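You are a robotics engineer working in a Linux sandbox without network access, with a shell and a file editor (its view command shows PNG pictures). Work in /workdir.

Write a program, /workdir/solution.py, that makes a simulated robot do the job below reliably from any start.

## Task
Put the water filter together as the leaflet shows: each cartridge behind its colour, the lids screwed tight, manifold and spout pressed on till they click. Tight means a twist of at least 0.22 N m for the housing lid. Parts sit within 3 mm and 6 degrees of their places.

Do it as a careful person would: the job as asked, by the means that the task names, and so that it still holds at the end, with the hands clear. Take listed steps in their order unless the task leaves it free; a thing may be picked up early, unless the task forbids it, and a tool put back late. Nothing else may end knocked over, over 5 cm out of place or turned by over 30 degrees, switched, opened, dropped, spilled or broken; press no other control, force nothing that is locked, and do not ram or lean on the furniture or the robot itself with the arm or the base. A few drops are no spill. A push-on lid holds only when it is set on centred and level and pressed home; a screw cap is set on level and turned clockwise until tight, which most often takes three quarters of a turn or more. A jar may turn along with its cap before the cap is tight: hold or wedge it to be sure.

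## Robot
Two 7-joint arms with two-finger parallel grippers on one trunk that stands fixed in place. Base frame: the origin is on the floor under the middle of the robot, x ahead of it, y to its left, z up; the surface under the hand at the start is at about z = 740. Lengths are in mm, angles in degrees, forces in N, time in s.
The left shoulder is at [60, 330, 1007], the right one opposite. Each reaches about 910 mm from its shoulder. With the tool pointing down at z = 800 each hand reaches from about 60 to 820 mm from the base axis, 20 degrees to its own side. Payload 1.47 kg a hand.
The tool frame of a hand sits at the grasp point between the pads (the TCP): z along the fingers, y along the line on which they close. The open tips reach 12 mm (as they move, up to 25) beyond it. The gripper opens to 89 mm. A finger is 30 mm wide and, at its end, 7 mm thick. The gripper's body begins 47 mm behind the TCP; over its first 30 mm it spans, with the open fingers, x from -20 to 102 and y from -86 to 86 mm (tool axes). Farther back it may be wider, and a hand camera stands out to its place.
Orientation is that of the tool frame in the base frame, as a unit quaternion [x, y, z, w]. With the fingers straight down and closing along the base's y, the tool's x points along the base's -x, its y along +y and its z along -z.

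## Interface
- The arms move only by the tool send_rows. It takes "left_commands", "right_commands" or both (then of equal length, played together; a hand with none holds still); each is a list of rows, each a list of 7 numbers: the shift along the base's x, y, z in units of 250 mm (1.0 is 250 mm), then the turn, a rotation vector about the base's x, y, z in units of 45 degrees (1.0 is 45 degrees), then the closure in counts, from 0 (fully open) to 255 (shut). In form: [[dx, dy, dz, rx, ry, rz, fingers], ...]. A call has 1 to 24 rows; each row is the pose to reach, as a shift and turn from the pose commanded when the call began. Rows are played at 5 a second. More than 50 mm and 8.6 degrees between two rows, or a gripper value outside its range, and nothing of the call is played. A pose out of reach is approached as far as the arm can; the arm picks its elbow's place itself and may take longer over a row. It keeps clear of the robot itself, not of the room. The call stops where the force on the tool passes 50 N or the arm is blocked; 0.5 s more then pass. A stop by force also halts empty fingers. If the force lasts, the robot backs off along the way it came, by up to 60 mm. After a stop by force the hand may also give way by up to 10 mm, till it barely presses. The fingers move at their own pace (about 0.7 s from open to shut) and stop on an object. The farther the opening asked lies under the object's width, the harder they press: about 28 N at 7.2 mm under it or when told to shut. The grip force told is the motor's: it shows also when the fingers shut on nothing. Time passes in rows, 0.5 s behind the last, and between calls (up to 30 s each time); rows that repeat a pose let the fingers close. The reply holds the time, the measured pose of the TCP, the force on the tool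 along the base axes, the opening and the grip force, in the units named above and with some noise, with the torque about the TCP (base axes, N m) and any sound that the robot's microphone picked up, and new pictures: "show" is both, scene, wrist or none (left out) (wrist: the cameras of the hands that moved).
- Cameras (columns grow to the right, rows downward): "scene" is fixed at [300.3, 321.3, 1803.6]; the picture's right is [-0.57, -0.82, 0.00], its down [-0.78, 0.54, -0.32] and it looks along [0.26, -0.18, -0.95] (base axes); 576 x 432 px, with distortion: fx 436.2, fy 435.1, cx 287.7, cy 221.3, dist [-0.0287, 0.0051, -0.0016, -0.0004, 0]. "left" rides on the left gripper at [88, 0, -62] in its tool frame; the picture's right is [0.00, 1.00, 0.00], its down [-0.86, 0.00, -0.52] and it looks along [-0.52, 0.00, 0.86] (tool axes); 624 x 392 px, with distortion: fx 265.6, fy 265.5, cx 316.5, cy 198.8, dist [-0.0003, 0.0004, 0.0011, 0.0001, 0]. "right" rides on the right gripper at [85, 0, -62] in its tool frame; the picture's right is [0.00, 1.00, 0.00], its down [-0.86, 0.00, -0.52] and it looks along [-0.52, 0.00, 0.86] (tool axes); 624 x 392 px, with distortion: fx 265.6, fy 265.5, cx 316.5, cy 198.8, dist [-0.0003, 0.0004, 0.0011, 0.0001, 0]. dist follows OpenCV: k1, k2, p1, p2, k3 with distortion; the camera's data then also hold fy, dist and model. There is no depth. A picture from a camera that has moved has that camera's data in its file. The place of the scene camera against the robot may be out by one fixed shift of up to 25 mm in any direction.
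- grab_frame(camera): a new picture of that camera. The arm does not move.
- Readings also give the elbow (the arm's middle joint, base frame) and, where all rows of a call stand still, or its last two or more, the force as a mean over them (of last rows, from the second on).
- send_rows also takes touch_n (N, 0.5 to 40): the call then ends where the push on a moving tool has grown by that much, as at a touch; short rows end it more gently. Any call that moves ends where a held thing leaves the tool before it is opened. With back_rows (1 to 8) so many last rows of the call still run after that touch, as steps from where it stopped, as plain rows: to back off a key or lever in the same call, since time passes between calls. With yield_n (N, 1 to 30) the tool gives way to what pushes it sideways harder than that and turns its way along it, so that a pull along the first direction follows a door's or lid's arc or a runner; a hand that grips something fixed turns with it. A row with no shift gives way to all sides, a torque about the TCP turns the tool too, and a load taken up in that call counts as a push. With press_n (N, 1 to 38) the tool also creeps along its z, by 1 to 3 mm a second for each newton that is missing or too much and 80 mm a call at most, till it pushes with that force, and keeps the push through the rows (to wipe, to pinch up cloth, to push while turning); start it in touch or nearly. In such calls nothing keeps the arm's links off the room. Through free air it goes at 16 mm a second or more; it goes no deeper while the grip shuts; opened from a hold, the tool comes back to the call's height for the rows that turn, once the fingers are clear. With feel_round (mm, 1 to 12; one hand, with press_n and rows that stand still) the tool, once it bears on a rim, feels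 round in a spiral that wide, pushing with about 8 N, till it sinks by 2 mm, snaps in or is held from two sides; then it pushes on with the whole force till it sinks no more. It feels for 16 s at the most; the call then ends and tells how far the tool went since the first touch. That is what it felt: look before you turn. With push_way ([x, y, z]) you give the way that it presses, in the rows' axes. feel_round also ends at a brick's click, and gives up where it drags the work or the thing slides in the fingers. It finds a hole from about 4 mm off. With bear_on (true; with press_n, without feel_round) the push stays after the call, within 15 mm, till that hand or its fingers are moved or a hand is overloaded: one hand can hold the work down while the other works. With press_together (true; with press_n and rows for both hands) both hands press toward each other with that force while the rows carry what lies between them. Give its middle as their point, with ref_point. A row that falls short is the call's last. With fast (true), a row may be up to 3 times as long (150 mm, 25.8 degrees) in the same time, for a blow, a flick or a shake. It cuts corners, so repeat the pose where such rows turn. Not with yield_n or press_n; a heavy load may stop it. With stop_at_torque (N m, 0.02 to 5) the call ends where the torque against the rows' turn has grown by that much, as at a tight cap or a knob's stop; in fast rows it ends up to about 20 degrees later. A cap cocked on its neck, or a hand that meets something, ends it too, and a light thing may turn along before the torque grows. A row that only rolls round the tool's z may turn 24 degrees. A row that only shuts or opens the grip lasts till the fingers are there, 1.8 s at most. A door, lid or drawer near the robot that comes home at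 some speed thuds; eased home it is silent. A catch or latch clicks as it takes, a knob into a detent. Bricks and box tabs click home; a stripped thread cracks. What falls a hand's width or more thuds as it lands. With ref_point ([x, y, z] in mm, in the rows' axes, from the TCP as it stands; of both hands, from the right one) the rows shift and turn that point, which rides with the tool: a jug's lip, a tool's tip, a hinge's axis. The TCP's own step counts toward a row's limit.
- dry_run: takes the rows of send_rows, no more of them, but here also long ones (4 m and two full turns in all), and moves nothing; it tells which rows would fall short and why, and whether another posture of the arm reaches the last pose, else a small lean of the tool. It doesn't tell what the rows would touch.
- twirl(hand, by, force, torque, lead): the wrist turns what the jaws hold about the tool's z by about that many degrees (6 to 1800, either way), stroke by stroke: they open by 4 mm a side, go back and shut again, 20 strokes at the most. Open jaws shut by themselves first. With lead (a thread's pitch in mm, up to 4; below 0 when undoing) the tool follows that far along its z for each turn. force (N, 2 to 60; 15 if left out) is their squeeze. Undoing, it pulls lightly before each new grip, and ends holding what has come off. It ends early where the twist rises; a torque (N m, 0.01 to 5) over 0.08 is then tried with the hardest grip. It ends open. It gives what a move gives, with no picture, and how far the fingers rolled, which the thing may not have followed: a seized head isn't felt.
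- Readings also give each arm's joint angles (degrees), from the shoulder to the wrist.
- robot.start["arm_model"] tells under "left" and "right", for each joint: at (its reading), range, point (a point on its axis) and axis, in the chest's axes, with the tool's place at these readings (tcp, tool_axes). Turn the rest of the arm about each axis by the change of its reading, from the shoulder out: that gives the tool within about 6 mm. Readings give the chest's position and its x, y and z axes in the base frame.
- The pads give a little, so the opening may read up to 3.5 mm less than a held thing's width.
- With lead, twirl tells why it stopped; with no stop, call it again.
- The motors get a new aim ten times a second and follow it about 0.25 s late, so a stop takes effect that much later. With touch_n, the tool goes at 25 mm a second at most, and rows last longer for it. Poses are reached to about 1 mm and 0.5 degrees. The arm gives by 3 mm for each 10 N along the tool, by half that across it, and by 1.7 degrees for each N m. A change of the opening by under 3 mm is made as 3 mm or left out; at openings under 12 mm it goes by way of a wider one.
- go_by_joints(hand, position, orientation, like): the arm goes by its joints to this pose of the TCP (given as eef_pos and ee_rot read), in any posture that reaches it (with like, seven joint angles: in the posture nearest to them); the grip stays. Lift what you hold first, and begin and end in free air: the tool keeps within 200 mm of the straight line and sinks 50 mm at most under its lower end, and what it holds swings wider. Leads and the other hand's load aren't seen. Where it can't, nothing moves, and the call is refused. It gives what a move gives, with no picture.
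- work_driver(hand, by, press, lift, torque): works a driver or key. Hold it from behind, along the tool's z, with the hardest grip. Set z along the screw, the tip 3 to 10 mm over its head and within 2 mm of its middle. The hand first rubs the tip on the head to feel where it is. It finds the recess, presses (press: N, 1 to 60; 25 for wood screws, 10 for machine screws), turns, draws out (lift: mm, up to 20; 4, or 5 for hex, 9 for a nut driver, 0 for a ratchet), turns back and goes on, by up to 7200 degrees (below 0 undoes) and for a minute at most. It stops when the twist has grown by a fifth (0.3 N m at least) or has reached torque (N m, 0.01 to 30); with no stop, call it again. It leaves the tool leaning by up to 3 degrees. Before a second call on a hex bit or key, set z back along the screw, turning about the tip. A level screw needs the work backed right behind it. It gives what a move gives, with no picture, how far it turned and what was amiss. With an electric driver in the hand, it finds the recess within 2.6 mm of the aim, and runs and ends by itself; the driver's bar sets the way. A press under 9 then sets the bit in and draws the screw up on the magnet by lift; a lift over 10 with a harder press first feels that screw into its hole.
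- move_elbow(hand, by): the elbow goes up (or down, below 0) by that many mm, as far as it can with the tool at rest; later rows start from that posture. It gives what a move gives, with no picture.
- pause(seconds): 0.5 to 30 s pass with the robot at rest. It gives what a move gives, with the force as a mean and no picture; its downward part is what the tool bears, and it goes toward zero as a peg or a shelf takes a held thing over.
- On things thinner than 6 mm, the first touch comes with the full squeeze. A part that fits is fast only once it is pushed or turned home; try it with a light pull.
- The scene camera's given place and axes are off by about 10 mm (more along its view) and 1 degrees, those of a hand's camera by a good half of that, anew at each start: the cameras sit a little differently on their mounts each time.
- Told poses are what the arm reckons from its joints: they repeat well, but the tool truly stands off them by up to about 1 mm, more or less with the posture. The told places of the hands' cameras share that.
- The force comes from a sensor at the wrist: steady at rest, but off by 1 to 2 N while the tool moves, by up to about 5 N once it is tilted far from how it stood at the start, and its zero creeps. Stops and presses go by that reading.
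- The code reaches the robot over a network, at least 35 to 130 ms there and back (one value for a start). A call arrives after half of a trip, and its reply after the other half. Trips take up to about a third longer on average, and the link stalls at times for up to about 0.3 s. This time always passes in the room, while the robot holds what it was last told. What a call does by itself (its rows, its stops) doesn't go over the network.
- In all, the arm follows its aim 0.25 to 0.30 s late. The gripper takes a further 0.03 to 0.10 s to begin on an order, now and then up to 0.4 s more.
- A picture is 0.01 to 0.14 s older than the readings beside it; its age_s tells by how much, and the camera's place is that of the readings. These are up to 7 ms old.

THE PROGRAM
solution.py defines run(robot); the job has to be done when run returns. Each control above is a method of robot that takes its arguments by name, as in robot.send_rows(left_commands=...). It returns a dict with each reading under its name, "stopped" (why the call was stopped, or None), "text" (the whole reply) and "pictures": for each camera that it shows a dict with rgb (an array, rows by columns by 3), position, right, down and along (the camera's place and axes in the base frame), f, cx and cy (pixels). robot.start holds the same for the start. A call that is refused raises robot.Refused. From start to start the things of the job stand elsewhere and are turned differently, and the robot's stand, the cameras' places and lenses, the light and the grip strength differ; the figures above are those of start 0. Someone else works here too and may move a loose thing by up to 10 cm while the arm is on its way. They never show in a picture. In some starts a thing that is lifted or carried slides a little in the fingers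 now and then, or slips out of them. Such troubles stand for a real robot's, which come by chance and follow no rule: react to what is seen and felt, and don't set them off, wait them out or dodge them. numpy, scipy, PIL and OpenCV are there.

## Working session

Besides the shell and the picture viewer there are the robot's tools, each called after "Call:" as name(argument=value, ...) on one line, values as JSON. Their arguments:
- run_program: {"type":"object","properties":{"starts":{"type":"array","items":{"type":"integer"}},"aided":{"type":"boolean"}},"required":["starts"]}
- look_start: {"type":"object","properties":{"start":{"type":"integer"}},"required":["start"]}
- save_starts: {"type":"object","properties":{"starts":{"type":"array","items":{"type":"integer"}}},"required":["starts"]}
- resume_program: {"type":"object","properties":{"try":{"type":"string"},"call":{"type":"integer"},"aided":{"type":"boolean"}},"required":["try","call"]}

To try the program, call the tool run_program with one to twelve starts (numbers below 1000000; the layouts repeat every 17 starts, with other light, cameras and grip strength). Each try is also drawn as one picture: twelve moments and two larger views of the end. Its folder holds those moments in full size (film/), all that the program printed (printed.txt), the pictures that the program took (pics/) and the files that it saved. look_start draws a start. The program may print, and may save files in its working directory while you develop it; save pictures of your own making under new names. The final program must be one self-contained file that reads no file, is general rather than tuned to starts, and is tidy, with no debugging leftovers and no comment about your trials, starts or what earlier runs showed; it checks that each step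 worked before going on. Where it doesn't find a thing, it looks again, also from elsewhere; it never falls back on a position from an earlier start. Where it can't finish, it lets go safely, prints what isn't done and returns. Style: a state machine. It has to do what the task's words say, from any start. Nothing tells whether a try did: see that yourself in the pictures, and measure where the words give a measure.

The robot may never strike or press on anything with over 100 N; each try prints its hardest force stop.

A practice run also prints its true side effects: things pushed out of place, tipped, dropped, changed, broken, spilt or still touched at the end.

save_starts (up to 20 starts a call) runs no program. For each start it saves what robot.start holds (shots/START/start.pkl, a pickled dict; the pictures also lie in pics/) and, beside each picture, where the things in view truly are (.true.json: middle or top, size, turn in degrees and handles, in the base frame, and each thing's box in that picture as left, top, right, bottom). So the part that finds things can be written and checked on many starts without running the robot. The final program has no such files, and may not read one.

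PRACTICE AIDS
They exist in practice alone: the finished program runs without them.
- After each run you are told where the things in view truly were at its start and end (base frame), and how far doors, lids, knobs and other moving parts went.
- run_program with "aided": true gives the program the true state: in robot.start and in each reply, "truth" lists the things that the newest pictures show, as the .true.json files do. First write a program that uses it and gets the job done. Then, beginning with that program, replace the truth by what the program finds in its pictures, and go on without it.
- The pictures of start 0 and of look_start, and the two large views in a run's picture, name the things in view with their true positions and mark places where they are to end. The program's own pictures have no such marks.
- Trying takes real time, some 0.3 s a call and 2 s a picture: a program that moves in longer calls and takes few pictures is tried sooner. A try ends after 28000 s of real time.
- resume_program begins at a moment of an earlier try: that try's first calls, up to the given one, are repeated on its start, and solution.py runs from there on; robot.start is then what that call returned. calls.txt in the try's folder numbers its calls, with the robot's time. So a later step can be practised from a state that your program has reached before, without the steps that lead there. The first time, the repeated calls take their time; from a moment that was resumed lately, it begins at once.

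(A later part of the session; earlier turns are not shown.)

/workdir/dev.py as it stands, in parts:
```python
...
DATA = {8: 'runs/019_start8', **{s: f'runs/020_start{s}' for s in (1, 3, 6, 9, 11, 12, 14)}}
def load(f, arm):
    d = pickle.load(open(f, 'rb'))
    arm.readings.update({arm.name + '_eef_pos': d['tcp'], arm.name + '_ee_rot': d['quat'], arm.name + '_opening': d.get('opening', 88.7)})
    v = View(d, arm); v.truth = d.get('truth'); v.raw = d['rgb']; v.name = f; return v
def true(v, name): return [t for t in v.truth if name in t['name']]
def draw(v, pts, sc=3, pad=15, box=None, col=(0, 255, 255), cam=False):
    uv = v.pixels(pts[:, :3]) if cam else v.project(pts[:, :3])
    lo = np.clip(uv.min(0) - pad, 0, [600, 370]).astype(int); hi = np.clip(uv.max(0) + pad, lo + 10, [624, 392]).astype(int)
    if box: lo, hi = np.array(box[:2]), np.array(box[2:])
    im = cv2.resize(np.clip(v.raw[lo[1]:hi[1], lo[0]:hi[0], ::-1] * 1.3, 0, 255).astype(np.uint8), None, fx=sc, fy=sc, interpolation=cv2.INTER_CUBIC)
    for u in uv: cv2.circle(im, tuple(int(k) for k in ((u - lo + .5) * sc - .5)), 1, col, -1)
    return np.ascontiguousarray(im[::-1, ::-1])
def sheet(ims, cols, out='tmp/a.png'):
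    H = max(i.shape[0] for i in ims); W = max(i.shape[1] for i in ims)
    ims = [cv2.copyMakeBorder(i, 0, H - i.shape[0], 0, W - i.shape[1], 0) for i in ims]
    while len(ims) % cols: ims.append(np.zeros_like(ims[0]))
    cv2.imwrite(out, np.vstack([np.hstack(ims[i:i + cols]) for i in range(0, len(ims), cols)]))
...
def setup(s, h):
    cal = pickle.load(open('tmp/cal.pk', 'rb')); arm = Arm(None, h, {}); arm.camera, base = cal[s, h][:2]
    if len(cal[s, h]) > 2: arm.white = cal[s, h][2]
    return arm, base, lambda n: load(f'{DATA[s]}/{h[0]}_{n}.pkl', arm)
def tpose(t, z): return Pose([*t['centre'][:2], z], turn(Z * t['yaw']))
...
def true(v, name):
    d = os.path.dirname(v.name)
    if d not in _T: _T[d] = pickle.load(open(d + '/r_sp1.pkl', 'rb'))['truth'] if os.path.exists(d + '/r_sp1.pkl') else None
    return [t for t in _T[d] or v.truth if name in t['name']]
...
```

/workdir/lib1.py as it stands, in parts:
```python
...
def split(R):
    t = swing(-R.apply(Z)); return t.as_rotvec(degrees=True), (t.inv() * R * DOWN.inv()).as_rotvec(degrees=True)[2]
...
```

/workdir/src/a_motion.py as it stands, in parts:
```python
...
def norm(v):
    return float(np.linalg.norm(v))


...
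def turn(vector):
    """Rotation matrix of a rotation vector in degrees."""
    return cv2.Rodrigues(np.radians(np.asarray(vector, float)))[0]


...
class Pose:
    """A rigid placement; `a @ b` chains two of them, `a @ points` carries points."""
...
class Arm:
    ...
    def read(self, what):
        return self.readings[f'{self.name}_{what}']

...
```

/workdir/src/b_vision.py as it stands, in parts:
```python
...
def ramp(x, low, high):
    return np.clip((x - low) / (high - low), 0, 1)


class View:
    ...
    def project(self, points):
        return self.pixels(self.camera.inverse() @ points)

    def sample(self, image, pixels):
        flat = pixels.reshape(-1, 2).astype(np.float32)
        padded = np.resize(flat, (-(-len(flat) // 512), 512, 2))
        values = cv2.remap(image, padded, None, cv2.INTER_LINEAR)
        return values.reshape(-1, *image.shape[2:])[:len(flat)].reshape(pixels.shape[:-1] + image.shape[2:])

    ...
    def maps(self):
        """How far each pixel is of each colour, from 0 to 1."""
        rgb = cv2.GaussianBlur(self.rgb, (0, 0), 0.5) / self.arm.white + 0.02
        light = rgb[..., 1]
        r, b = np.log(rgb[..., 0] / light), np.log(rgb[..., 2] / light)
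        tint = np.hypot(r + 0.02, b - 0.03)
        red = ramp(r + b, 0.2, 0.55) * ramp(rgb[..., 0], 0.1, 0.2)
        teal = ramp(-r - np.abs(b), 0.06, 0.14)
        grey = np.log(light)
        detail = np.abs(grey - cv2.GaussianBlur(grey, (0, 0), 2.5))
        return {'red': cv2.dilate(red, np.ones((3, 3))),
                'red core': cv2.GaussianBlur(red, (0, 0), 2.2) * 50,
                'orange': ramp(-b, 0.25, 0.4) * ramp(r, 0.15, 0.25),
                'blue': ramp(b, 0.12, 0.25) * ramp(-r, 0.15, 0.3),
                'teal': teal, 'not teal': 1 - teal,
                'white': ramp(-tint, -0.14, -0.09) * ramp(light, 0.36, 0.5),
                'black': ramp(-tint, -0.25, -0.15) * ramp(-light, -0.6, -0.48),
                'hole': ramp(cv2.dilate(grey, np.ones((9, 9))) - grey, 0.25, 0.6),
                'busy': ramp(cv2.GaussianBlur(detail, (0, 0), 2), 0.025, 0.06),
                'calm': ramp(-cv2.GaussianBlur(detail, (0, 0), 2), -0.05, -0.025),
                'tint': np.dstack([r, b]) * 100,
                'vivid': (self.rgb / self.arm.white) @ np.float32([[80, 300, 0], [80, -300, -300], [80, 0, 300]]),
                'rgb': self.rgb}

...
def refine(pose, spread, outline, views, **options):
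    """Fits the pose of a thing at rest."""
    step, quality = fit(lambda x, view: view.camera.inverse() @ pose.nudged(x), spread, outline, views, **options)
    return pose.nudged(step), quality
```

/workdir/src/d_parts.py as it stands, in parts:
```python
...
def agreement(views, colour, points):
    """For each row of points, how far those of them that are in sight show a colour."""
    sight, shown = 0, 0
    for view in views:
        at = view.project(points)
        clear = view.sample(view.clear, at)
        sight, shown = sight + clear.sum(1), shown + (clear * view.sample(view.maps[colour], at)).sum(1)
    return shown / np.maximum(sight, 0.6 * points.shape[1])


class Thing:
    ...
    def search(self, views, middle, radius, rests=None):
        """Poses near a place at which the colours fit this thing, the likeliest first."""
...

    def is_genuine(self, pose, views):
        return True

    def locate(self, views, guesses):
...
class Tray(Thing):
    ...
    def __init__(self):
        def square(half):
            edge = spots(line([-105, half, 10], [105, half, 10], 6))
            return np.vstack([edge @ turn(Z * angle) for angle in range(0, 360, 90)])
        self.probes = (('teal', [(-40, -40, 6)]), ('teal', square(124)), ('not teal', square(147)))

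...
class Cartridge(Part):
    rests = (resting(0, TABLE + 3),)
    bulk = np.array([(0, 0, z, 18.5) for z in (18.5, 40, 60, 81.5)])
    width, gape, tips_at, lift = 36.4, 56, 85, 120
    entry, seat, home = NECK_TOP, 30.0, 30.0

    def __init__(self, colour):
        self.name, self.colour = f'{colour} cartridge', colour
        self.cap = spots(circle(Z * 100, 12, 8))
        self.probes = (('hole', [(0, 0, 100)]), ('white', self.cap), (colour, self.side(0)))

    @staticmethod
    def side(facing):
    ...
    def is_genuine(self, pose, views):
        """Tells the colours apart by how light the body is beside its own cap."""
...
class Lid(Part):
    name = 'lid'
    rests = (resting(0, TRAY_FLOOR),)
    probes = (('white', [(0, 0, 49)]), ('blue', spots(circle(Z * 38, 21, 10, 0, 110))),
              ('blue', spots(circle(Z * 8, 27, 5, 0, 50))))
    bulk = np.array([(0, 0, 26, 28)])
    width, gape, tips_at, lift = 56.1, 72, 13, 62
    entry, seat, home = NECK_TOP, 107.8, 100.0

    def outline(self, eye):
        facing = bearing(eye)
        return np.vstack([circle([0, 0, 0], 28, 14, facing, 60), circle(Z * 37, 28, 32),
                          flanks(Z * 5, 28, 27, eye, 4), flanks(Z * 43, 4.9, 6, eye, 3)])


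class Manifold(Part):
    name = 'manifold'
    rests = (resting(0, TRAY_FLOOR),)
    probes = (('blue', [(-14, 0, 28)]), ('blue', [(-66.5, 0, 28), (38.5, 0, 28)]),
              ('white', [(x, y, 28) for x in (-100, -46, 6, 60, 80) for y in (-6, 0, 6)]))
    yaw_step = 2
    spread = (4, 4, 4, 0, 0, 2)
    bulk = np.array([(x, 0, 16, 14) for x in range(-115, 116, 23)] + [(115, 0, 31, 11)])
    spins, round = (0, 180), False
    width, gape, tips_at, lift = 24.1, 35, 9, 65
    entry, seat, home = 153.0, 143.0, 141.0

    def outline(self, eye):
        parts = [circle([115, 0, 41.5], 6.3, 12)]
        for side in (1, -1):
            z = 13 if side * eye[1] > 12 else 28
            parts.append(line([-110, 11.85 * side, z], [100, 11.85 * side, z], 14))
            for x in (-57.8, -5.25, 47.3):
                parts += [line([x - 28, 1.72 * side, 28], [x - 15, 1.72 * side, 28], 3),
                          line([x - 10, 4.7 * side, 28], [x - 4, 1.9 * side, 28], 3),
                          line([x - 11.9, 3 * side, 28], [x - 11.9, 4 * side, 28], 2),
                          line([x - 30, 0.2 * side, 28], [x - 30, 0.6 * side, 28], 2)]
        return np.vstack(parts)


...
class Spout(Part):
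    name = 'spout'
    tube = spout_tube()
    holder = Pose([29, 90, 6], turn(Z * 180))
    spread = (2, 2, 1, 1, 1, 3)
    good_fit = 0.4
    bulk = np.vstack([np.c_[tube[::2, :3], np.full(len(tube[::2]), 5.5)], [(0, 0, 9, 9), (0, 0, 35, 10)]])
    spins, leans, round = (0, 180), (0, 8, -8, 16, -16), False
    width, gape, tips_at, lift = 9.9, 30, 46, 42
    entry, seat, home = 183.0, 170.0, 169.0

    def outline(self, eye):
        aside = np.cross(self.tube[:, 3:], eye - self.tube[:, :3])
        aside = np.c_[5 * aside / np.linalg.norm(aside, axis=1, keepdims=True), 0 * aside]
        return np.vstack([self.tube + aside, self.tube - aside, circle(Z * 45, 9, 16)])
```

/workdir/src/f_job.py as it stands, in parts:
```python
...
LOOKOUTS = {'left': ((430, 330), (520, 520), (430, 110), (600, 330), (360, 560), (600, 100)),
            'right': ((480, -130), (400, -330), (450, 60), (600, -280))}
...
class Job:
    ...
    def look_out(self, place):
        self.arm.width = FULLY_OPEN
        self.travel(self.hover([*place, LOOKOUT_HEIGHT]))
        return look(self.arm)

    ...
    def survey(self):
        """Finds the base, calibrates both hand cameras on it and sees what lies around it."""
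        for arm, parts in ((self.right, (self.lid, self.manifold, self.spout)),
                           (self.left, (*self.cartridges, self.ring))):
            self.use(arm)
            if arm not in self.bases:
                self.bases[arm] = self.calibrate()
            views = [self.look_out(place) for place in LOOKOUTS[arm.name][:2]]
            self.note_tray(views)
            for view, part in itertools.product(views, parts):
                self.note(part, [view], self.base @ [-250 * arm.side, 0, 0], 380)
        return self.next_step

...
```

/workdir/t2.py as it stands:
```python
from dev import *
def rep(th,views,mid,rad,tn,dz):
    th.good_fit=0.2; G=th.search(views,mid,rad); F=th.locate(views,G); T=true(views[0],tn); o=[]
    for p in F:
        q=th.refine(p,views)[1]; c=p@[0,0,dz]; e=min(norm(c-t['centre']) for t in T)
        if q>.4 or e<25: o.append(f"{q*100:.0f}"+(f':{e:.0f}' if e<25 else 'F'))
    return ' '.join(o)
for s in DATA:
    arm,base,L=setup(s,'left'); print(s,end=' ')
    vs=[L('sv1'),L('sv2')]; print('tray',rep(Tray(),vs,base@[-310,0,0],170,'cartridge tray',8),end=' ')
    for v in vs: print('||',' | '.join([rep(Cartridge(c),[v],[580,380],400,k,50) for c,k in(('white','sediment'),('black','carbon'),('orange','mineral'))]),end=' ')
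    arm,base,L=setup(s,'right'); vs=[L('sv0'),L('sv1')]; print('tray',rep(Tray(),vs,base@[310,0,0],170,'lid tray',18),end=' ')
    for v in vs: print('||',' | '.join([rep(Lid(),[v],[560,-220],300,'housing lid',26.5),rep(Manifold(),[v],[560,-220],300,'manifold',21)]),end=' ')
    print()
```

View /workdir/tmp/a.png

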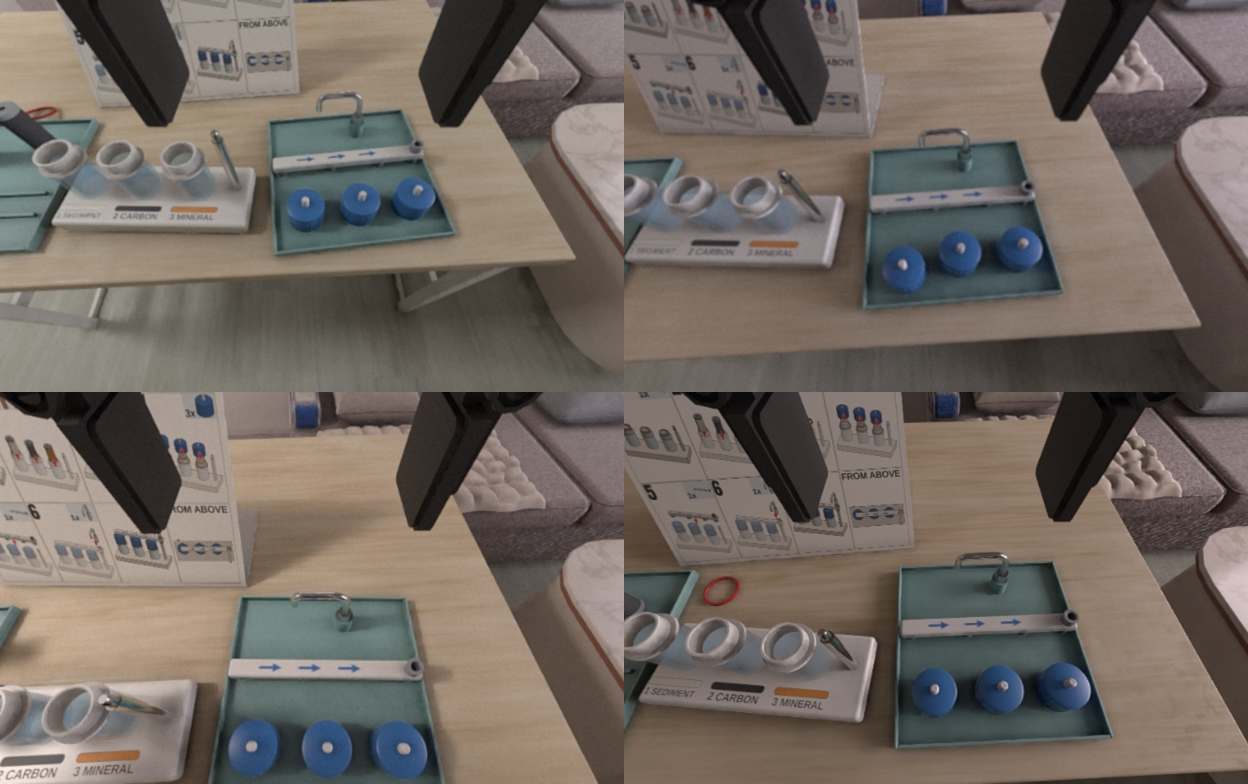

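```bash
cd /workdir && cat > t3.py <<'E'
from dev import *
for s in DATA:
    arm,base,L=setup(s,'right')
    for n in ('sv0','sv1','man0'):
        v=L(n); m=Manifold(); p=m.refine(tpose(true(v,'manifold')[0],746),[v])[0]
        a=[agreement([v],c,(p@np.array(pts,float))[None])[0] for c,pts in m.probes]
        t=v.sample(v.maps['tint'],v.project(p@[(-14,0,28),(-66.5,0,28),(38.5,0,28),(-46,0,28),(6,0,28),(60,0,28)]))
        print(s,n,np.round(a,2),'hole',agreement([v],'hole',(p@[(115,0,42)])[None]).round(2),(t[:,1]-t[:,0]).round())
    vs=[L('sv0'),L('sv1')]; T=Tray(); G=T.search(vs,base@[310,0,0],170); c=true(v,'lid tray')[0]['centre']
    o=[]
    for g in G:
        p,q=T.refine(g,vs); a=[agreement(vs,k,(p@np.array(pts,float))[None])[0] for k,pts in T.probes]
        o.append(f"{norm((p.p-c)[:2]):.0f}:q{q:.2f},{a[1]:.2f},{a[2]:.2f}")
    print('   ',o[:5])
E
python t3.py
```

```text
8 sv0 [0.11 0.09 1.  ] hole [1.] [40. 41. 36.  1.  1.  1.]
8 sv1 [0.43 0.32 1.  ] hole [1.] [49. 47. 45.  1.  1.  0.]
8 man0 [1. 1. 1.] hole [1.] [ 97. 101.  83.   1.   1.   1.]
    ['2:q0.50,0.87,1.00', '2:q0.51,0.87,1.00', '3:q0.52,0.87,1.00', '24:q0.28,0.66,0.83', '2:q0.50,0.87,1.00']
1 sv0 [0.95 0.87 1.  ] hole [1.] [66. 69. 60.  1.  1.  0.]
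1 sv1 [0.97 0.93 1.  ] hole [1.] [65. 73. 63.  1.  1.  0.]
1 man0 [1. 1. 1.] hole [1.] [90. 99. 71.  1.  1.  1.]
    ['2:q0.47,0.88,1.00', '2:q0.45,0.88,1.00', '2:q0.43,0.87,1.00', '131:q0.41,0.56,1.00', '2:q0.49,0.87,1.00']
3 sv0 [0.39 0.43 1.  ] hole [1.] [49. 54. 47.  1.  2.  1.]
3 sv1 [0.55 0.55 1.  ] hole [1.] [56. 55. 53.  1.  1.  1.]
3 man0 [1. 1. 1.] hole [1.] [ 88. 102.  68.   1.   2.   1.]
    ['2:q0.52,0.88,1.00', '2:q0.52,0.88,1.00', '6:q0.22,0.86,0.98', '131:q0.43,0.59,1.00', '131:q0.44,0.58,1.00']
6 sv0 [1. 1. 1.] hole [1.] [83. 82. 81.  1.  1.  0.]
6 sv1 [1. 1. 1.] hole [1.] [87. 86. 84.  1.  1. -0.]
6 man0 [1. 1. 1.] hole [1.] [85. 96. 70.  1.  1.  1.]
    ['132:q0.56,0.86,1.00', '2:q0.70,0.82,1.00', '132:q0.70,0.86,1.00', '2:q0.71,0.82,1.00', '145:q0.27,0.80,0.45']
9 sv0 [1. 1. 1.] hole [1.] [72. 68. 75.  1.  2.  0.]
9 sv1 [1. 1. 1.] hole [1.] [81. 79. 83.  1.  1.  1.]
9 man0 [1. 1. 1.] hole [0.85] [100.  99.  91.   0.   1.   1.]
    ['131:q0.74,0.87,1.00', '5:q0.64,0.83,1.00', '5:q0.60,0.81,1.00', '131:q0.67,0.87,1.00', '1:q0.49,0.84,1.00']
11 sv0 [1. 1. 1.] hole [1.] [76. 80. 75.  2.  2.  1.]
11 sv1 [1. 1. 1.] hole [1.] [76. 82. 74.  1.  1.  0.]
11 man0 [1.   0.99 1.  ] hole [1.] [ 83. 101.  64.   2.   2.   2.]
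    ['1:q0.41,0.85,1.00', '1:q0.41,0.85,1.00', '130:q0.50,0.71,1.00', '130:q0.54,0.71,1.00', '18:q0.18,0.68,0.81']
12 sv0 [0.96 0.79 1.  ] hole [1.] [63. 65. 56.  1.  0. -1.]
12 sv1 [0.94 0.92 1.  ] hole [1.] [63. 68. 61.  0.  0. -1.]
12 man0 [1. 1. 1.] hole [1.] [84. 97. 66.  1. -0. -0.]
    ['2:q0.45,0.85,1.00', '2:q0.48,0.85,1.00', '6:q0.28,0.85,0.98', '129:q0.34,0.55,1.00', '0:q0.26,0.86,1.00']
14 sv0 [1.   0.91 1.  ] hole [1.] [67. 69. 62.  0. -0. -1.]
14 sv1 [1. 1. 1.] hole [1.] [74. 77. 68. -1. -1. -0.]
14 man0 [1. 1. 1.] hole [0.97] [96. 97. 85.  0. -0. -0.]
    ['2:q0.62,0.88,1.00', '2:q0.62,0.88,1.00', '3:q0.28,0.86,1.00', '132:q0.60,0.69,1.00', '132:q0.56,0.69,1.00']
```

```bash
cd /workdir && python - <<'E'
import re
p='src/b_vision.py'; s=open(p).read()
s=s.replace("""                'teal': teal,""","""                'bluish': cv2.dilate(ramp(b, 0.06, 0.12) * ramp(b - r, 0.15, 0.3), np.ones((3, 3))),
                'teal': teal,""")
open(p,'w').write(s)
p='src/d_parts.py'; s=open(p).read()
s=s.replace("""    def is_genuine(self, pose, views):
        return True
""","""    def is_genuine(self, pose, views):
        return all(agreement(views, colour, (pose @ points)[None])[0] > 0.5 for colour, points in self.probes)
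""")
s=s.replace("""('teal', square(124)), ('not teal', square(147)))""","""('teal', square(124)), ('not teal', square(147)),
                       *(('not teal', side) for side in np.split(square(175), 4)))""")
s=s.replace("""    probes = (('blue', [(-14, 0, 28)]), ('blue', [(-66.5, 0, 28), (38.5, 0, 28)]),
              ('white', [(x, y, 28) for x in (-100, -46, 6, 60, 80) for y in (-6, 0, 6)]))""","""    probes = (('bluish', [(-14, 0, 28)]), ('bluish', [(-66.5, 0, 28)]), ('bluish', [(38.5, 0, 28)]),
              ('white', [(x, y, 28) for x in (-100, -46, 6, 60, 80) for y in (-6, 0, 6)]),
              ('hole', [(115, 0, 41.5)]))""")
s=s.replace("""    width, gape, tips_at, lift = 36.4, 56, 85, 120
""","""    good_fit = 0.66
    width, gape, tips_at, lift = 36.4, 56, 85, 120
""")
s=s.replace("""    bulk = np.array([(0, 0, 26, 28)])
""","""    good_fit = 0.62
    bulk = np.array([(0, 0, 26, 28)])
""")
s=s.replace("""    holder = Pose([29, 90, 6], turn(Z * 180))
""","""    holder = Pose([29, 90, 6], turn(Z * 180))
    probes = ()
""")
open(p,'w').write(s)
E
python t2.py
```

```text
8 tray 46:1 || 96:6 44F 45F 44F | 98:4 | 100:5 || 90:2 44F 40F | 98:4 | 100:3 tray 52:3 || 98:2 97:2 92:3 | 74:3 || 95:1 95:3 87:1 | 79:2 
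1 tray 72:2 || 98:3 53F 54F 44F 40F | 85:3 | 92:5 || 94:3 58F 52F 46F 42F |  | 98:2 tray 46:2 || 95:1 92:1 92:1 42F | 79:1 44F || 98:2 97:2 92:2 | 88:2 58F 
3 tray 75:3 || 90:4 50F 40F 40F 44F 42F | 85:4 | 88:5 || 96:2 42F | 79:5 | 90:4 tray 52:2 || 92:1 78:2 73:1 | 77:2 || 95:1 87:1 82:1 57F | 76:1 
6 tray 82:1 47F || 96:5 54F 52F 61F 44F 42F | 98:3 |  || 100:1 | 90:1 | 96:4 tray  || 98:2 95:1 92:2 | 74:2 || 95:2 88:3 83:1 | 85:1 
9 tray 56:2 || 96:4 46F 41F 42F | 96:5 | 100:4 || 94:1 | 92:3 | 98:4 tray  || 94:1 88:1 85:1 | 72:1 || 92:2 85:2 70:0 | 79:1 
11 tray 70:1 || 92:4 46F 42F | 94:4 | 100:2 || 92:1 46F | 88:3 | 100:2 tray 41:1 || 93:1 92:1 80:1 | 77:1 || 92:1 88:1 87:1 | 83:1 
12 tray 55:1 || 98:4 48F 40F 44F | 98:5 | 98:7 || 98:2 41F 52F | 73:5 | 98:5 tray 44:2 || 97:2 95:1 90:3 | 72:2 45F 46F || 95:1 95:1 92:1 | 81:0 54F 
14 tray 73:1 || 87:3 46F 44F 42F 49F 50F 42F | 100:6 | 94:5 || 50F 54F 42F |  | 100:2 tray 61:2 || 95:1 90:1 88:1 | 85:2 || 95:1 92:1 93:1 | 81:2 
```

```bash
cd /workdir && cat > t3.py <<'E'
from dev import *
ims=[]
for s in (6,9,11,8):
    arm,base,L=setup(s,'right'); v=L('sv1'); t=v.maps['tint']/100
    ims.append(np.clip((-t[...,0]-abs(t[...,1]))*800,0,255).astype(np.uint8)[::-1,::-1])
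sheet(ims,2)
E
python t3.py
```

```text
(no output)
```

View /workdir/tmp/a.png

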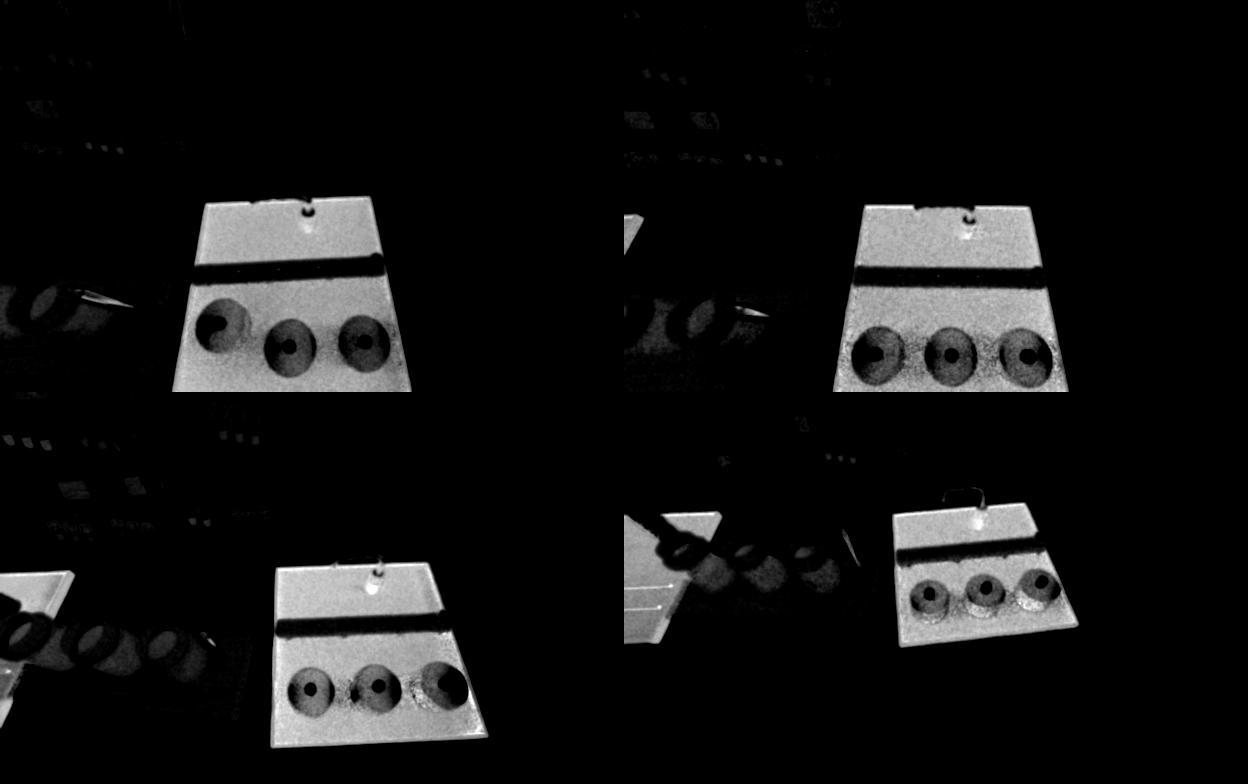

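```bash
cd /workdir && python - <<'E'
p='src/b_vision.py'; s=open(p).read()
s=s.replace("'teal': teal, 'not teal': 1 - teal,","'teal': ramp(-r - np.abs(b), 0.06, 0.14),")
s=s.replace("        teal = ramp(-r - np.abs(b), 0.06, 0.14)\n","")
s=s.replace("""                'busy': ramp(cv2.GaussianBlur(detail, (0, 0), 2), 0.025, 0.06),
                'calm': ramp(-cv2.GaussianBlur(detail, (0, 0), 2), -0.05, -0.025),
""","")
s=s.replace("        detail = np.abs(grey - cv2.GaussianBlur(grey, (0, 0), 2.5))\n","")
open(p,'w').write(s)
p='src/d_parts.py'; s=open(p).read()
s=s.replace("""    sight, shown = 0, 0
""","""    if colour.startswith('not '):
        return 1 - agreement(views, colour[4:], points)
    sight, shown = 0, 0
""")
open(p,'w').write(s)
p='src/f_job.py'; s=open(p).read()
s=s.replace("""            views = [self.look_out(place) for place in LOOKOUTS[arm.name][:2]]
""","""            views = [self.look_out((self.base @ [-x * arm.side, y, 0])[:2]) for x, y in ((260, -170), (430, -110))]
""")
open(p,'w').write(s)
E
python t2.py | sed 's/ [0-9]*F//g'; cat solution.py
```

```text
8 tray 46:1 || 96:6 | 98:4 | 100:5 || 90:2 | 98:4 | 100:3 tray 52:3 || 98:2 97:2 92:3 | 74:3 || 95:1 95:3 87:1 | 79:2 
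1 tray 72:2 || 98:3 | 85:3 | 92:5 || 94:3 |  | 98:2 tray 46:2 || 95:1 92:1 92:1 | 79:1 || 98:2 97:2 92:2 | 88:2 
3 tray 75:3 || 90:4 | 85:4 | 88:5 || 96:2 | 79:5 | 90:4 tray 52:2 || 92:1 78:2 73:1 | 77:2 || 95:1 87:1 82:1 | 76:1 
6 tray 82:1 || 96:5 | 98:3 |  || 100:1 | 90:1 | 96:4 tray 69:2 || 98:2 95:1 92:2 | 74:2 || 95:2 88:3 83:1 | 85:1 
9 tray 56:2 || 96:4 | 96:5 | 100:4 || 94:1 | 92:3 | 98:4 tray 68:5 || 94:1 88:1 85:1 | 72:1 || 92:2 85:2 70:0 | 79:1 
11 tray 70:1 || 92:4 | 94:4 | 100:2 || 92:1 | 88:3 | 100:2 tray 41:1 || 93:1 92:1 80:1 | 77:1 || 92:1 88:1 87:1 | 83:1 
12 tray 55:1 || 98:4 | 98:5 | 98:7 || 98:2 | 73:5 | 98:5 tray 44:2 || 97:2 95:1 90:3 | 72:2 || 95:1 95:1 92:1 | 81:0 
14 tray 73:1 || 87:3 | 100:6 | 94:5 || |  | 100:2 tray 61:2 || 95:1 90:1 88:1 | 85:2 || 95:1 92:1 93:1 | 81:2 
import sys; sys.path.insert(0, '/workdir')
import devrun
def run(robot): devrun.run(robot)
```

Call:
run_program(starts=[0,3,8,9], aided=true)

```text
start 0: the program ran to its end; ended at 130 s after 86 calls; force stops 0; side effects: wf sediment is still touched; picture: runs/021_start0/film.png
truly, at the start (base frame, mm): water filter base middle [575.0, 155.0, 817.0], turned -92.0 degrees; sediment cartridge middle [714.0, 459.0, 796.0], turned 179.0 degrees; sealing ring middle [535.0, 516.0, 753.0], turned -47.0 degrees; carbon cartridge middle [695.0, 377.0, 796.0], turned -90.0 degrees; sealing ring middle [491.0, 352.0, 754.0], turned 102.0 degrees; mineral cartridge middle [698.0, 625.0, 790.0], turned -11.0 degrees; sealing ring middle [600.0, 359.0, 753.0], turned -48.0 degrees; housing lid middle [560.0, -77.0, 772.0], turned -90.0 degrees; housing lid middle [560.0, -160.0, 772.0], turned -90.0 degrees; housing lid middle [560.0, -243.0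, 772.0], turned -90.0 degrees; pipe manifold middle [650.0, -160.0, 767.0], turned -90.0 degrees; swivel spout middle [725.0, -156.0, 795.0], turned -180.0 degrees; filter lid tray middle [635.0, -160.0, 758.0], turned -90.0 degrees; water filter leaflet middle [892.0, 156.0, 873.0], turned -90.0 degrees
truly, at the end (base frame, mm): water filter base middle [575.0, 155.0, 817.0], turned -92.0 degrees; sediment cartridge middle [329.0, 501.0, 1012.0], turned -134.0 degrees; sealing ring middle [535.0, 516.0, 753.0], turned -47.0 degrees; carbon cartridge middle [695.0, 377.0, 796.0], turned -90.0 degrees; sealing ring middle [491.0, 352.0, 754.0], turned 102.0 degrees; mineral cartridge middle [698.0, 625.0, 790.0], turned -11.0 degrees; sealing ring middle [600.0, 359.0, 753.0], turned -48.0 degrees; housing lid middle [560.0, -77.0, 772.0], turned -90.0 degrees; housing lid middle [560.0, -160.0, 772.0], turned -90.0 degrees; housing lid middle [560.0, -243.0, 772.0], turned -90.0 degrees; pipe manifold middle [650.0, -160.0, 767.0], turned -90.0 degrees; swivel spout middle [725.0, -156.0, 795.0], turned -180.0 degrees; cartridge tray middle [635.0, 460.0, 748.0], turned -90.0 degrees
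white cartridge on housing 1: it does not go on
Not done: white cartridge on housing 1, black cartridge on housing 2, orange cartridge on housing 3, sealing ring on housing 1, sealing ring on housing 2, sealing ring on housing 3, lid on housing 1, lid on housing 2, lid on housing 3, manifold, spout

start 3: the program ran to its end; ended at 134 s after 87 calls; force stops 0; side effects: wf sediment is still touched; picture: runs/021_start3/film.png
truly, at the start (base frame, mm): water filter base middle [572.0, 159.0, 817.0], turned -94.0 degrees; sediment cartridge middle [632.0, 481.0, 796.0], turned -70.0 degrees; sealing ring middle [636.0, 635.0, 742.0], turned 162.0 degrees; carbon cartridge middle [628.0, 365.0, 796.0], turned 31.0 degrees; sealing ring middle [763.0, 517.0, 742.0], turned -46.0 degrees; mineral cartridge middle [645.0, 543.0, 796.0], turned -90.0 degrees; sealing ring middle [501.0, 584.0, 758.0], turned -178.0 degrees; housing lid middle [489.0, -89.0, 772.0], turned 84.0 degrees; housing lid middle [507.0, -166.0, 772.0], turned -89.0 degrees; housing lid middle [508.0, -249.0, 772.0], turned -89.0 degrees; pipe manifold middle [597.0, -164.0, 767.0], turned -89.0 degrees; swivel spout middle [672.0, -159.0, 795.0], turned -179.0 degrees; cartridge tray middle [585.0, 460.0, 748.0], turned -90.0 degrees; filter lid tray middle [582.0, -165.0, 758.0], turned -89.0 degrees
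truly, at the end (base frame, mm): water filter base middle [572.0, 159.0, 817.0], turned -94.0 degrees; sediment cartridge middle [329.0, 501.0, 1011.0], turned -23.0 degrees; sealing ring middle [636.0, 635.0, 742.0], turned 162.0 degrees; carbon cartridge middle [628.0, 365.0, 796.0], turned 31.0 degrees; sealing ring middle [763.0, 517.0, 742.0], turned -46.0 degrees; mineral cartridge middle [645.0, 543.0, 796.0], turned -90.0 degrees; sealing ring middle [501.0, 584.0, 758.0], turned -178.0 degrees; housing lid middle [489.0, -89.0, 772.0], turned 84.0 degrees; housing lid middle [507.0, -166.0, 772.0], turned -89.0 degrees; housing lid middle [508.0, -249.0, 772.0], turned -89.0 degrees; pipe manifold middle [597.0, -164.0, 767.0], turned -89.0 degrees; swivel spout middle [672.0, -159.0, 795.0], turned -179.0 degrees; cartridge tray middle [585.0, 460.0, 748.0], turned -90.0 degrees
white cartridge on housing 1: it does not go on
Not done: white cartridge on housing 1, black cartridge on housing 2, orange cartridge on housing 3, sealing ring on housing 1, sealing ring on housing 2, sealing ring on housing 3, lid on housing 1, lid on housing 2, lid on housing 3, manifold, spout

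start 8: the program ran to its end; ended at 130 s after 88 calls; force stops 0; side effects: wf sediment is still touched; picture: runs/021_start8/film.png
truly, at the start (base frame, mm): water filter base middle [631.0, 99.0, 817.0], turned -94.0 degrees; sediment cartridge middle [730.0, 445.0, 796.0], turned 35.0 degrees; sealing ring middle [845.0, 398.0, 751.0], turned 77.0 degrees; carbon cartridge middle [745.0, 327.0, 796.0], turned -90.0 degrees; sealing ring middle [829.0, 500.0, 754.0], turned -73.0 degrees; mineral cartridge middle [700.0, 640.0, 790.0], turned -36.0 degrees; sealing ring middle [717.0, 516.0, 754.0], turned 79.0 degrees; housing lid middle [588.0, -132.0, 772.0], turned -86.0 degrees; housing lid middle [594.0, -215.0, 772.0], turned -86.0 degrees; housing lid middle [599.0, -297.0, 772.0], turned -86.0 degrees; pipe manifold middle [683.0, -209.0, 767.0], turned -86.0 degrees; swivel spout middle [758.0, -200.0, 795.0], turned -176.0 degrees; filter lid tray middle [668.0, -210.0, 758.0], turned -86.0 degrees
truly, at the end (base frame, mm): water filter base middle [631.0, 99.0, 817.0], turned -94.0 degrees; sediment cartridge middle [329.0, 500.0, 1011.0], turned 82.0 degrees; sealing ring middle [845.0, 398.0, 751.0], turned 77.0 degrees; carbon cartridge middle [745.0, 327.0, 796.0], turned -90.0 degrees; sealing ring middle [829.0, 500.0, 754.0], turned -73.0 degrees; mineral cartridge middle [700.0, 640.0, 790.0], turned -36.0 degrees; sealing ring middle [717.0, 516.0, 754.0], turned 79.0 degrees; housing lid middle [588.0, -132.0, 772.0], turned -86.0 degrees; housing lid middle [594.0, -215.0, 772.0], turned -86.0 degrees; housing lid middle [599.0, -297.0, 772.0], turned -86.0 degrees; pipe manifold middle [683.0, -209.0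, 767.0], turned -86.0 degrees; swivel spout middle [758.0, -200.0, 795.0], turned -176.0 degrees
white cartridge on housing 1: it does not go on
Not done: white cartridge on housing 1, black cartridge on housing 2, orange cartridge on housing 3, sealing ring on housing 1, sealing ring on housing 2, sealing ring on housing 3, lid on housing 1, lid on housing 2, lid on housing 3, manifold, spout

start 9: the program crashed; ended at 189 s after 136 calls; force stops 0; side effects: none; picture: runs/021_start9/film.png
truly, at the start (base frame, mm): water filter base middle [435.0, 160.0, 817.0], turned -90.0 degrees; sediment cartridge middle [523.0, 465.0, 796.0], turned 18.0 degrees; sealing ring middle [457.0, 566.0, 758.0], turned 89.0 degrees; carbon cartridge middle [543.0, 377.0, 796.0], turned -89.0 degrees; sealing ring middle [363.0, 465.0, 755.0], turned 149.0 degrees; mineral cartridge middle [535.0, 549.0, 796.0], turned -72.0 degrees; sealing ring middle [361.0, 364.0, 756.0], turned 141.0 degrees; housing lid middle [404.0, -72.0, 772.0], turned -94.0 degrees; housing lid middle [398.0, -155.0, 772.0], turned -94.0 degrees; housing lid middle [392.0, -238.0, 772.0], turned -94.0 degrees; pipe manifold middle [488.0, -161.0, 767.0], turned -94.0 degrees; swivel spout middle [563.0, -162.0, 795.0], turned 176.0 degrees; cartridge tray middle [482.0, 459.0, 748.0], turned -89.0 degrees; filter lid tray middle [473.0, -160.0, 758.0], turned -94.0 degrees; water filter leaflet middle [748.0, 163.0, 873.0], turned -94.0 degrees
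truly, at the end (base frame, mm): water filter base middle [435.0, 160.0, 817.0], turned -90.0 degrees; sediment cartridge middle [445.0, 265.0, 820.0], turned -2.0 degrees; sealing ring middle [457.0, 566.0, 758.0], turned 89.0 degrees; carbon cartridge middle [443.0, 180.0, 820.0], turned -120.0 degrees; sealing ring middle [363.0, 465.0, 755.0], turned 149.0 degrees; mineral cartridge middle [442.0, 95.0, 820.0], turned -132.0 degrees; sealing ring middle [361.0, 364.0, 756.0], turned 141.0 degrees; housing lid middle [404.0, -72.0, 772.0], turned -94.0 degrees; housing lid middle [398.0, -155.0, 772.0], turned -94.0 degrees; housing lid middle [392.0, -238.0, 772.0], turned -94.0 degrees; pipe manifold middle [488.0, -161.0, 767.0], turned -94.0 degrees; swivel spout middle [563.0, -162.0, 795.0], turned 176.0 degrees; cartridge tray middle [482.0, 459.0, 748.0], turned -89.0 degrees
Traceback (most recent call last):
  File "solution.py", line 3, in run
    def run(robot): devrun.run(robot)
                    ~~~~~~~~~~^^^^^^^
  File "/workdir/devrun.py", line 59, in run
    job.now = ''; job.run()
                  ~~~~~~~^^
  File "/workdir/src/f_job.py", line 54, in run
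    state = state()
  File "/workdir/devrun.py", line 41, in g
    try: nxt = f()
               ~^^
  File "/workdir/src/f_job.py", line 330, in pick
    tool = pose @ grip if part is not self.ring else tool + (pose @ grip).p - tool.p
                                                     ~~~~~~~~~~~~~~~~~~~~~~~^~~~~~~~
TypeError: unsupported operand type(s) for -: 'Pose' and 'float'
```

```bash
cd /workdir && for s in 0 3 8 9; do cat runs/021_start$s/log.txt; done; tail -30 runs/021_start0/calls.txt | cut -c1-200
```

```text
#0 0s survey [white cartridge on housing 1]
   {'white cartridge': [[718.0, 458.0, 746.0], [862.0, 349.0, 740.0]], 'black cartridge': [[701.0, 374.0, 746.0]], 'orange cartridge': [[697.0, 624.0, 740.0]], 'sealing ring': [[537.0, 515.0, 751.0], [606.0, 358.0, 747.0], [494.0, 351.0, 749.0]], 'lid': [[560.0, -158.0, 746.0], [560.0, -242.0, 746.0], [560.0, -75.0, 746.0]], 'manifold': [[649.0, -159.0, 746.0]], 'spout': [[726.0, -187.0, 746.0]]} [array([ 635.8, -157.5,  740. ]), array([636.7, 460.6, 740. ])]
#36 63s find [white cartridge on housing 1]
   left [713.9 458.8 746. ] err [-0.1 -0.2  0. ] tilt 0.0/0
#38 66s pick [white cartridge on housing 1]
   tool [713.2 458.2 854.8] lean [ 0. -0.  0.] twist 34 opening 36.0 held [  0.6   0.  109.1]
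#48 78s align [white cartridge on housing 1]
   hold [ -1.2   0.  107.5] d [-1.7  0.  -1.6] [ 0.  -0.3 -0. ] before err [-1.3  0.1 -0.9] tilt 0.3/1 after err [0.2 0.3 0.7] tilt 0.1/1 
   hold [ -4.4   0.  107.1] d [-3.2  0.  -0.4] [ 0. -2. -0.] before err [ 0.9 -0.   0.3] tilt 0.3/0 after err [2.2 0.5 0.6] tilt 2.4/0 
#56 86s set_on [white cartridge on housing 1]
   TROUBLE it does not go on left [586.8 260.3 969.2] 36.0
#84 127s recover [white cartridge on housing 1]
#84 127s finish [white cartridge on housing 1]
#0 0s survey [white cartridge on housing 1]
   {'white cartridge': [[631.0, 480.0, 746.0]], 'black cartridge': [[630.0, 364.0, 746.0]], 'orange cartridge': [[645.0, 542.0, 746.0]], 'sealing ring': [[501.0, 583.0, 751.0], [635.0, 634.0, 742.0], [756.0, 516.0, 745.0]], 'lid': [[508.0, -249.0, 746.0], [506.0, -166.0, 746.0], [488.0, -89.0, 746.0]], 'manifold': [[595.0, -164.0, 746.0]], 'spout': [[670.0, -190.0, 747.0]]} [array([ 576.6, -162.7,  740. ]), array([583.6, 458.1, 740. ])]
#37 67s find [white cartridge on housing 1]
   left [631.8 479.1 746. ] err [-0.2 -1.9  0. ] tilt 0.0/0
#39 71s pick [white cartridge on housing 1]
   tool [631.3 478.7 854.8] lean [ 0. -0.  0.] twist 30 opening 36.1 held [  0.2   0.  108.4]
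#46 80s align [white cartridge on housing 1]
   hold [ -0.2   0.  108.8] d [-0.4  0.   0.4] [-0.  -0.6 -0. ] before err [-1.6 -1.3  0.3] tilt 0.5/0 after err [-1.7 -1.3 -0.1] tilt 0.8/0 
   hold [ -3.4   0.  107.3] d [-3.2  0.  -1.5] [ 0.  -2.9 -0. ] before err [-1.1 -0.8 -0.3] tilt 0.2/1 after err [-0.4 -0.5  1.1] tilt 2.7/1 
#56 91s set_on [white cartridge on housing 1]
   TROUBLE it does not go on left [589.4 264.4 969.2] 36.1
#85 130s recover [white cartridge on housing 1]
#85 130s finish [white cartridge on housing 1]
#0 0s survey [white cartridge on housing 1]
   {'white cartridge': [[731.0, 443.0, 746.0]], 'black cartridge': [[747.0, 324.0, 746.0]], 'orange cartridge': [[698.0, 637.0, 740.0]], 'sealing ring': [[853.0, 394.0, 743.0], [722.0, 515.0, 746.0], [841.0, 498.0, 741.0]], 'lid': [[598.0, -299.0, 746.0], [593.0, -216.0, 746.0], [588.0, -133.0, 746.0]], 'manifold': [[682.0, -211.0, 746.0]], 'spout': [[759.0, -235.0, 746.0]]} [array([ 667.9, -211.5,  740. ]), array([685.7, 407.3, 740. ])]
#37 65s find [white cartridge on housing 1]
   left [731.  444.8 746. ] err [ 1.  -0.2  0. ] tilt 0.0/0
#39 69s pick [white cartridge on housing 1]
   tool [730.5 444.5 854.8] lean [ 0. -0.  0.] twist 35 opening 36.0 held [ -0.6   0.  109.2]
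#49 80s align [white cartridge on housing 1]
   hold [ -4.3   0.  107.5] d [-3.7  0.  -1.7] [ 0.  -2.6 -0. ] before err [ 0.1  0.  -0.5] tilt 0.6/1 after err [1.5 0.2 1.1] tilt 3.1/1 
   hold [ -4.1   0.  106.7] d [ 0.2  0.  -0.8] [ 0.  -0.4  0. ] before err [ 2.2 -0.2  1.5] tilt 0.3/2 after err [ 1.8 -0.4  2.4] tilt 0.7/2 
#59 90s set_on [white cartridge on housing 1]
   TROUBLE it does not go on left [649.5 201.8 968.7] 36.0
#87 127s recover [white cartridge on housing 1]
#87 127s finish [white cartridge on housing 1]
#0 0s survey [white cartridge on housing 1]
   {'white cartridge': [[522.0, 465.0, 746.0]], 'black cartridge': [[546.0, 376.0, 746.0]], 'orange cartridge': [[536.0, 549.0, 746.0]], 'sealing ring': [[459.0, 567.0, 752.0], [364.0, 463.0, 745.0], [365.0, 364.0, 747.0]], 'lid': [[392.0, -237.0, 746.0], [403.0, -69.0, 746.0], [397.0, -154.0, 746.0]], 'manifold': [[486.0, -160.0, 746.0]], 'spout': [[557.0, -193.0, 747.0]]} [array([ 466.4, -158.7,  740. ]), array([480.8, 456.6, 740. ])]
#37 66s find [white cartridge on housing 1]
   left [523.1 466.4 746. ] err [0.1 1.4 0. ] tilt 0.0/0
#39 69s pick [white cartridge on housing 1]
   tool [523.1 466.  854.8] lean [ 0. -0.  0.] twist 29 opening 36.0 held [  0.5   0.  108.2]
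#49 80s align [white cartridge on housing 1]
   hold [  0.2   0.  107.3] d [-0.3  0.  -0.9] [-0.  -0.8 -0. ] before err [ 1.2  1.3 -0.5] tilt 0.4/1 after err [0.9 1.3 0.4] tilt 0.4/1 
   hold [  0.3   0.  107.1] d [ 0.1  0.  -0.2] [-0.  -0.1  0. ] before err [0.4 0.3 0.9] tilt 0.1/1 after err [0.2 0.3 1.1] tilt 0.1/1 
#56 87s set_on [white cartridge on housing 1]
   foot [0.5 0.2 1. ]
#61 98s check [white cartridge on housing 1]
   err [ 0.2  0.9 -0. ] tilt 0.0/0
#63 99s find [black cartridge on housing 2]
   left [543.9 377.5 746. ] err [0.9 0.5 0. ] tilt 0.0/0
#65 101s pick [black cartridge on housing 2]
   tool [543.7 377.4 854.8] lean [ 0. -0.  0.] twist 39 opening 36.0 held [ -0.6   0.  108.3]
#75 111s align [black cartridge on housing 2]
   hold [ -3.    0.  107.2] d [-2.4  0.  -1.1] [-0.  -2.4  0. ] before err [ 0.5  0.6 -0.1] tilt 0.3/1 after err [0.9 0.6 1. ] tilt 2.4/1 
   hold [ -3.    0.  106.9] d [-0.   0.  -0.2] [-0.  -0.1 -0. ] before err [0.7 0.6 1.4] tilt 0.2/2 after err [0.6 0.6 1.6] tilt 0.2/2 
#84 119s set_on [black cartridge on housing 2]
   foot [-0.  -0.3  1.7]
#94 136s check [black cartridge on housing 2]
   err [ 0.9  0.9 -0. ] tilt 0.0/0
#96 138s find [orange cartridge on housing 3]
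   left [535.  550.3 746. ] err [0.  1.3 0. ] tilt 0.0/0
#98 140s pick [orange cartridge on housing 3]
   tool [534.8 550.  854.8] lean [ 0. -0.  0.] twist 35 opening 36.4 held [  0.6   0.  109.2]
#108 151s align [orange cartridge on housing 3]
   hold [ -2.5   0.  108.1] d [-3.   0.  -1.1] [-0.  -2.3 -0. ] before err [ 1.1  1.1 -0.5] tilt 0.6/1 after err [2.1 1.2 0.6] tilt 2.2/1 
   hold [ -2.9   0.  107.7] d [-0.4  0.  -0.4] [ 0.  -0.5 -0. ] before err [1.5 0.6 1.1] tilt 0.1/2 after err [1.5 0.6 1.5] tilt 0.5/2 
#118 161s set_on [orange cartridge on housing 3]
   foot [ 1.1 -0.7  1.8]
#127 177s check [orange cartridge on housing 3]
   err [ 1.   1.6 -0. ] tilt 0.0/0
#129 177s find [sealing ring on housing 1]
   left [456.3 566.6 758.5] err [-0.7  0.6  0.5] tilt 0.0/2
#134 186s pick [sealing ring on housing 1]
57 88.6 s send_rows
58 89.8 s send_rows
59 90.6 s send_rows
60 92.9 s send_rows
61 94.1 s send_rows
62 95.0 s send_rows
63 97.1 s send_rows
64 98.3 s send_rows
65 99.3 s send_rows
66 101.5 s send_rows
67 102.7 s send_rows
68 103.6 s send_rows
69 105.9 s send_rows
70 107.1 s send_rows
71 108.2 s send_rows
72 109.2 s send_rows
73 111.5 s send_rows
74 112.8 s send_rows
75 113.8 s send_rows
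76 116.0 s send_rows
77 117.2 s send_rows
78 118.1 s send_rows
79 120.4 s send_rows
80 121.6 s send_rows
81 122.5 s send_rows
82 124.6 s send_rows
83 125.8 s send_rows
84 126.7 s send_rows
85 127.6 s send_rows
86 130.3 s send_rows
```

```bash
cd /workdir && cat >> dev.py <<'E'
def lv(f):
    d = pickle.load(open(f, 'rb')); arm = Arm(None, d['arm'], {}); arm.camera, arm.white = d['camera'], d['white']
    v = load(f, arm); v.held, v.base, v.x, v.part = d['held'], d['base'], d['x'], d['part']; return v
def now(v, name): return [t for t in v.truth if name in t['name']]
E
cat > t3.py <<'E'
from dev import *
ims=[]
for f in ['runs/021_start0/v00*_align_white.pkl','runs/021_start8/v00*_align_white.pkl','runs/021_start9/v0*_align_black.pkl','runs/021_start9/v0*_align_orange.pkl']:
    for g in sorted(glob.glob(f))[:1]:
        v=lv(g); c=Cartridge('white'); p=v.tool@v.held
        ims.append(draw(v,shown(p,c.held_outline,v),sc=4,box=(270,60,365,300)))
        ims.append(draw(v,shown(p,c.held_outline,v)[:1],sc=4,box=(270,60,365,300)))
sheet(ims[:6],6)
E
python t3.py
```

```text
(no output)
```

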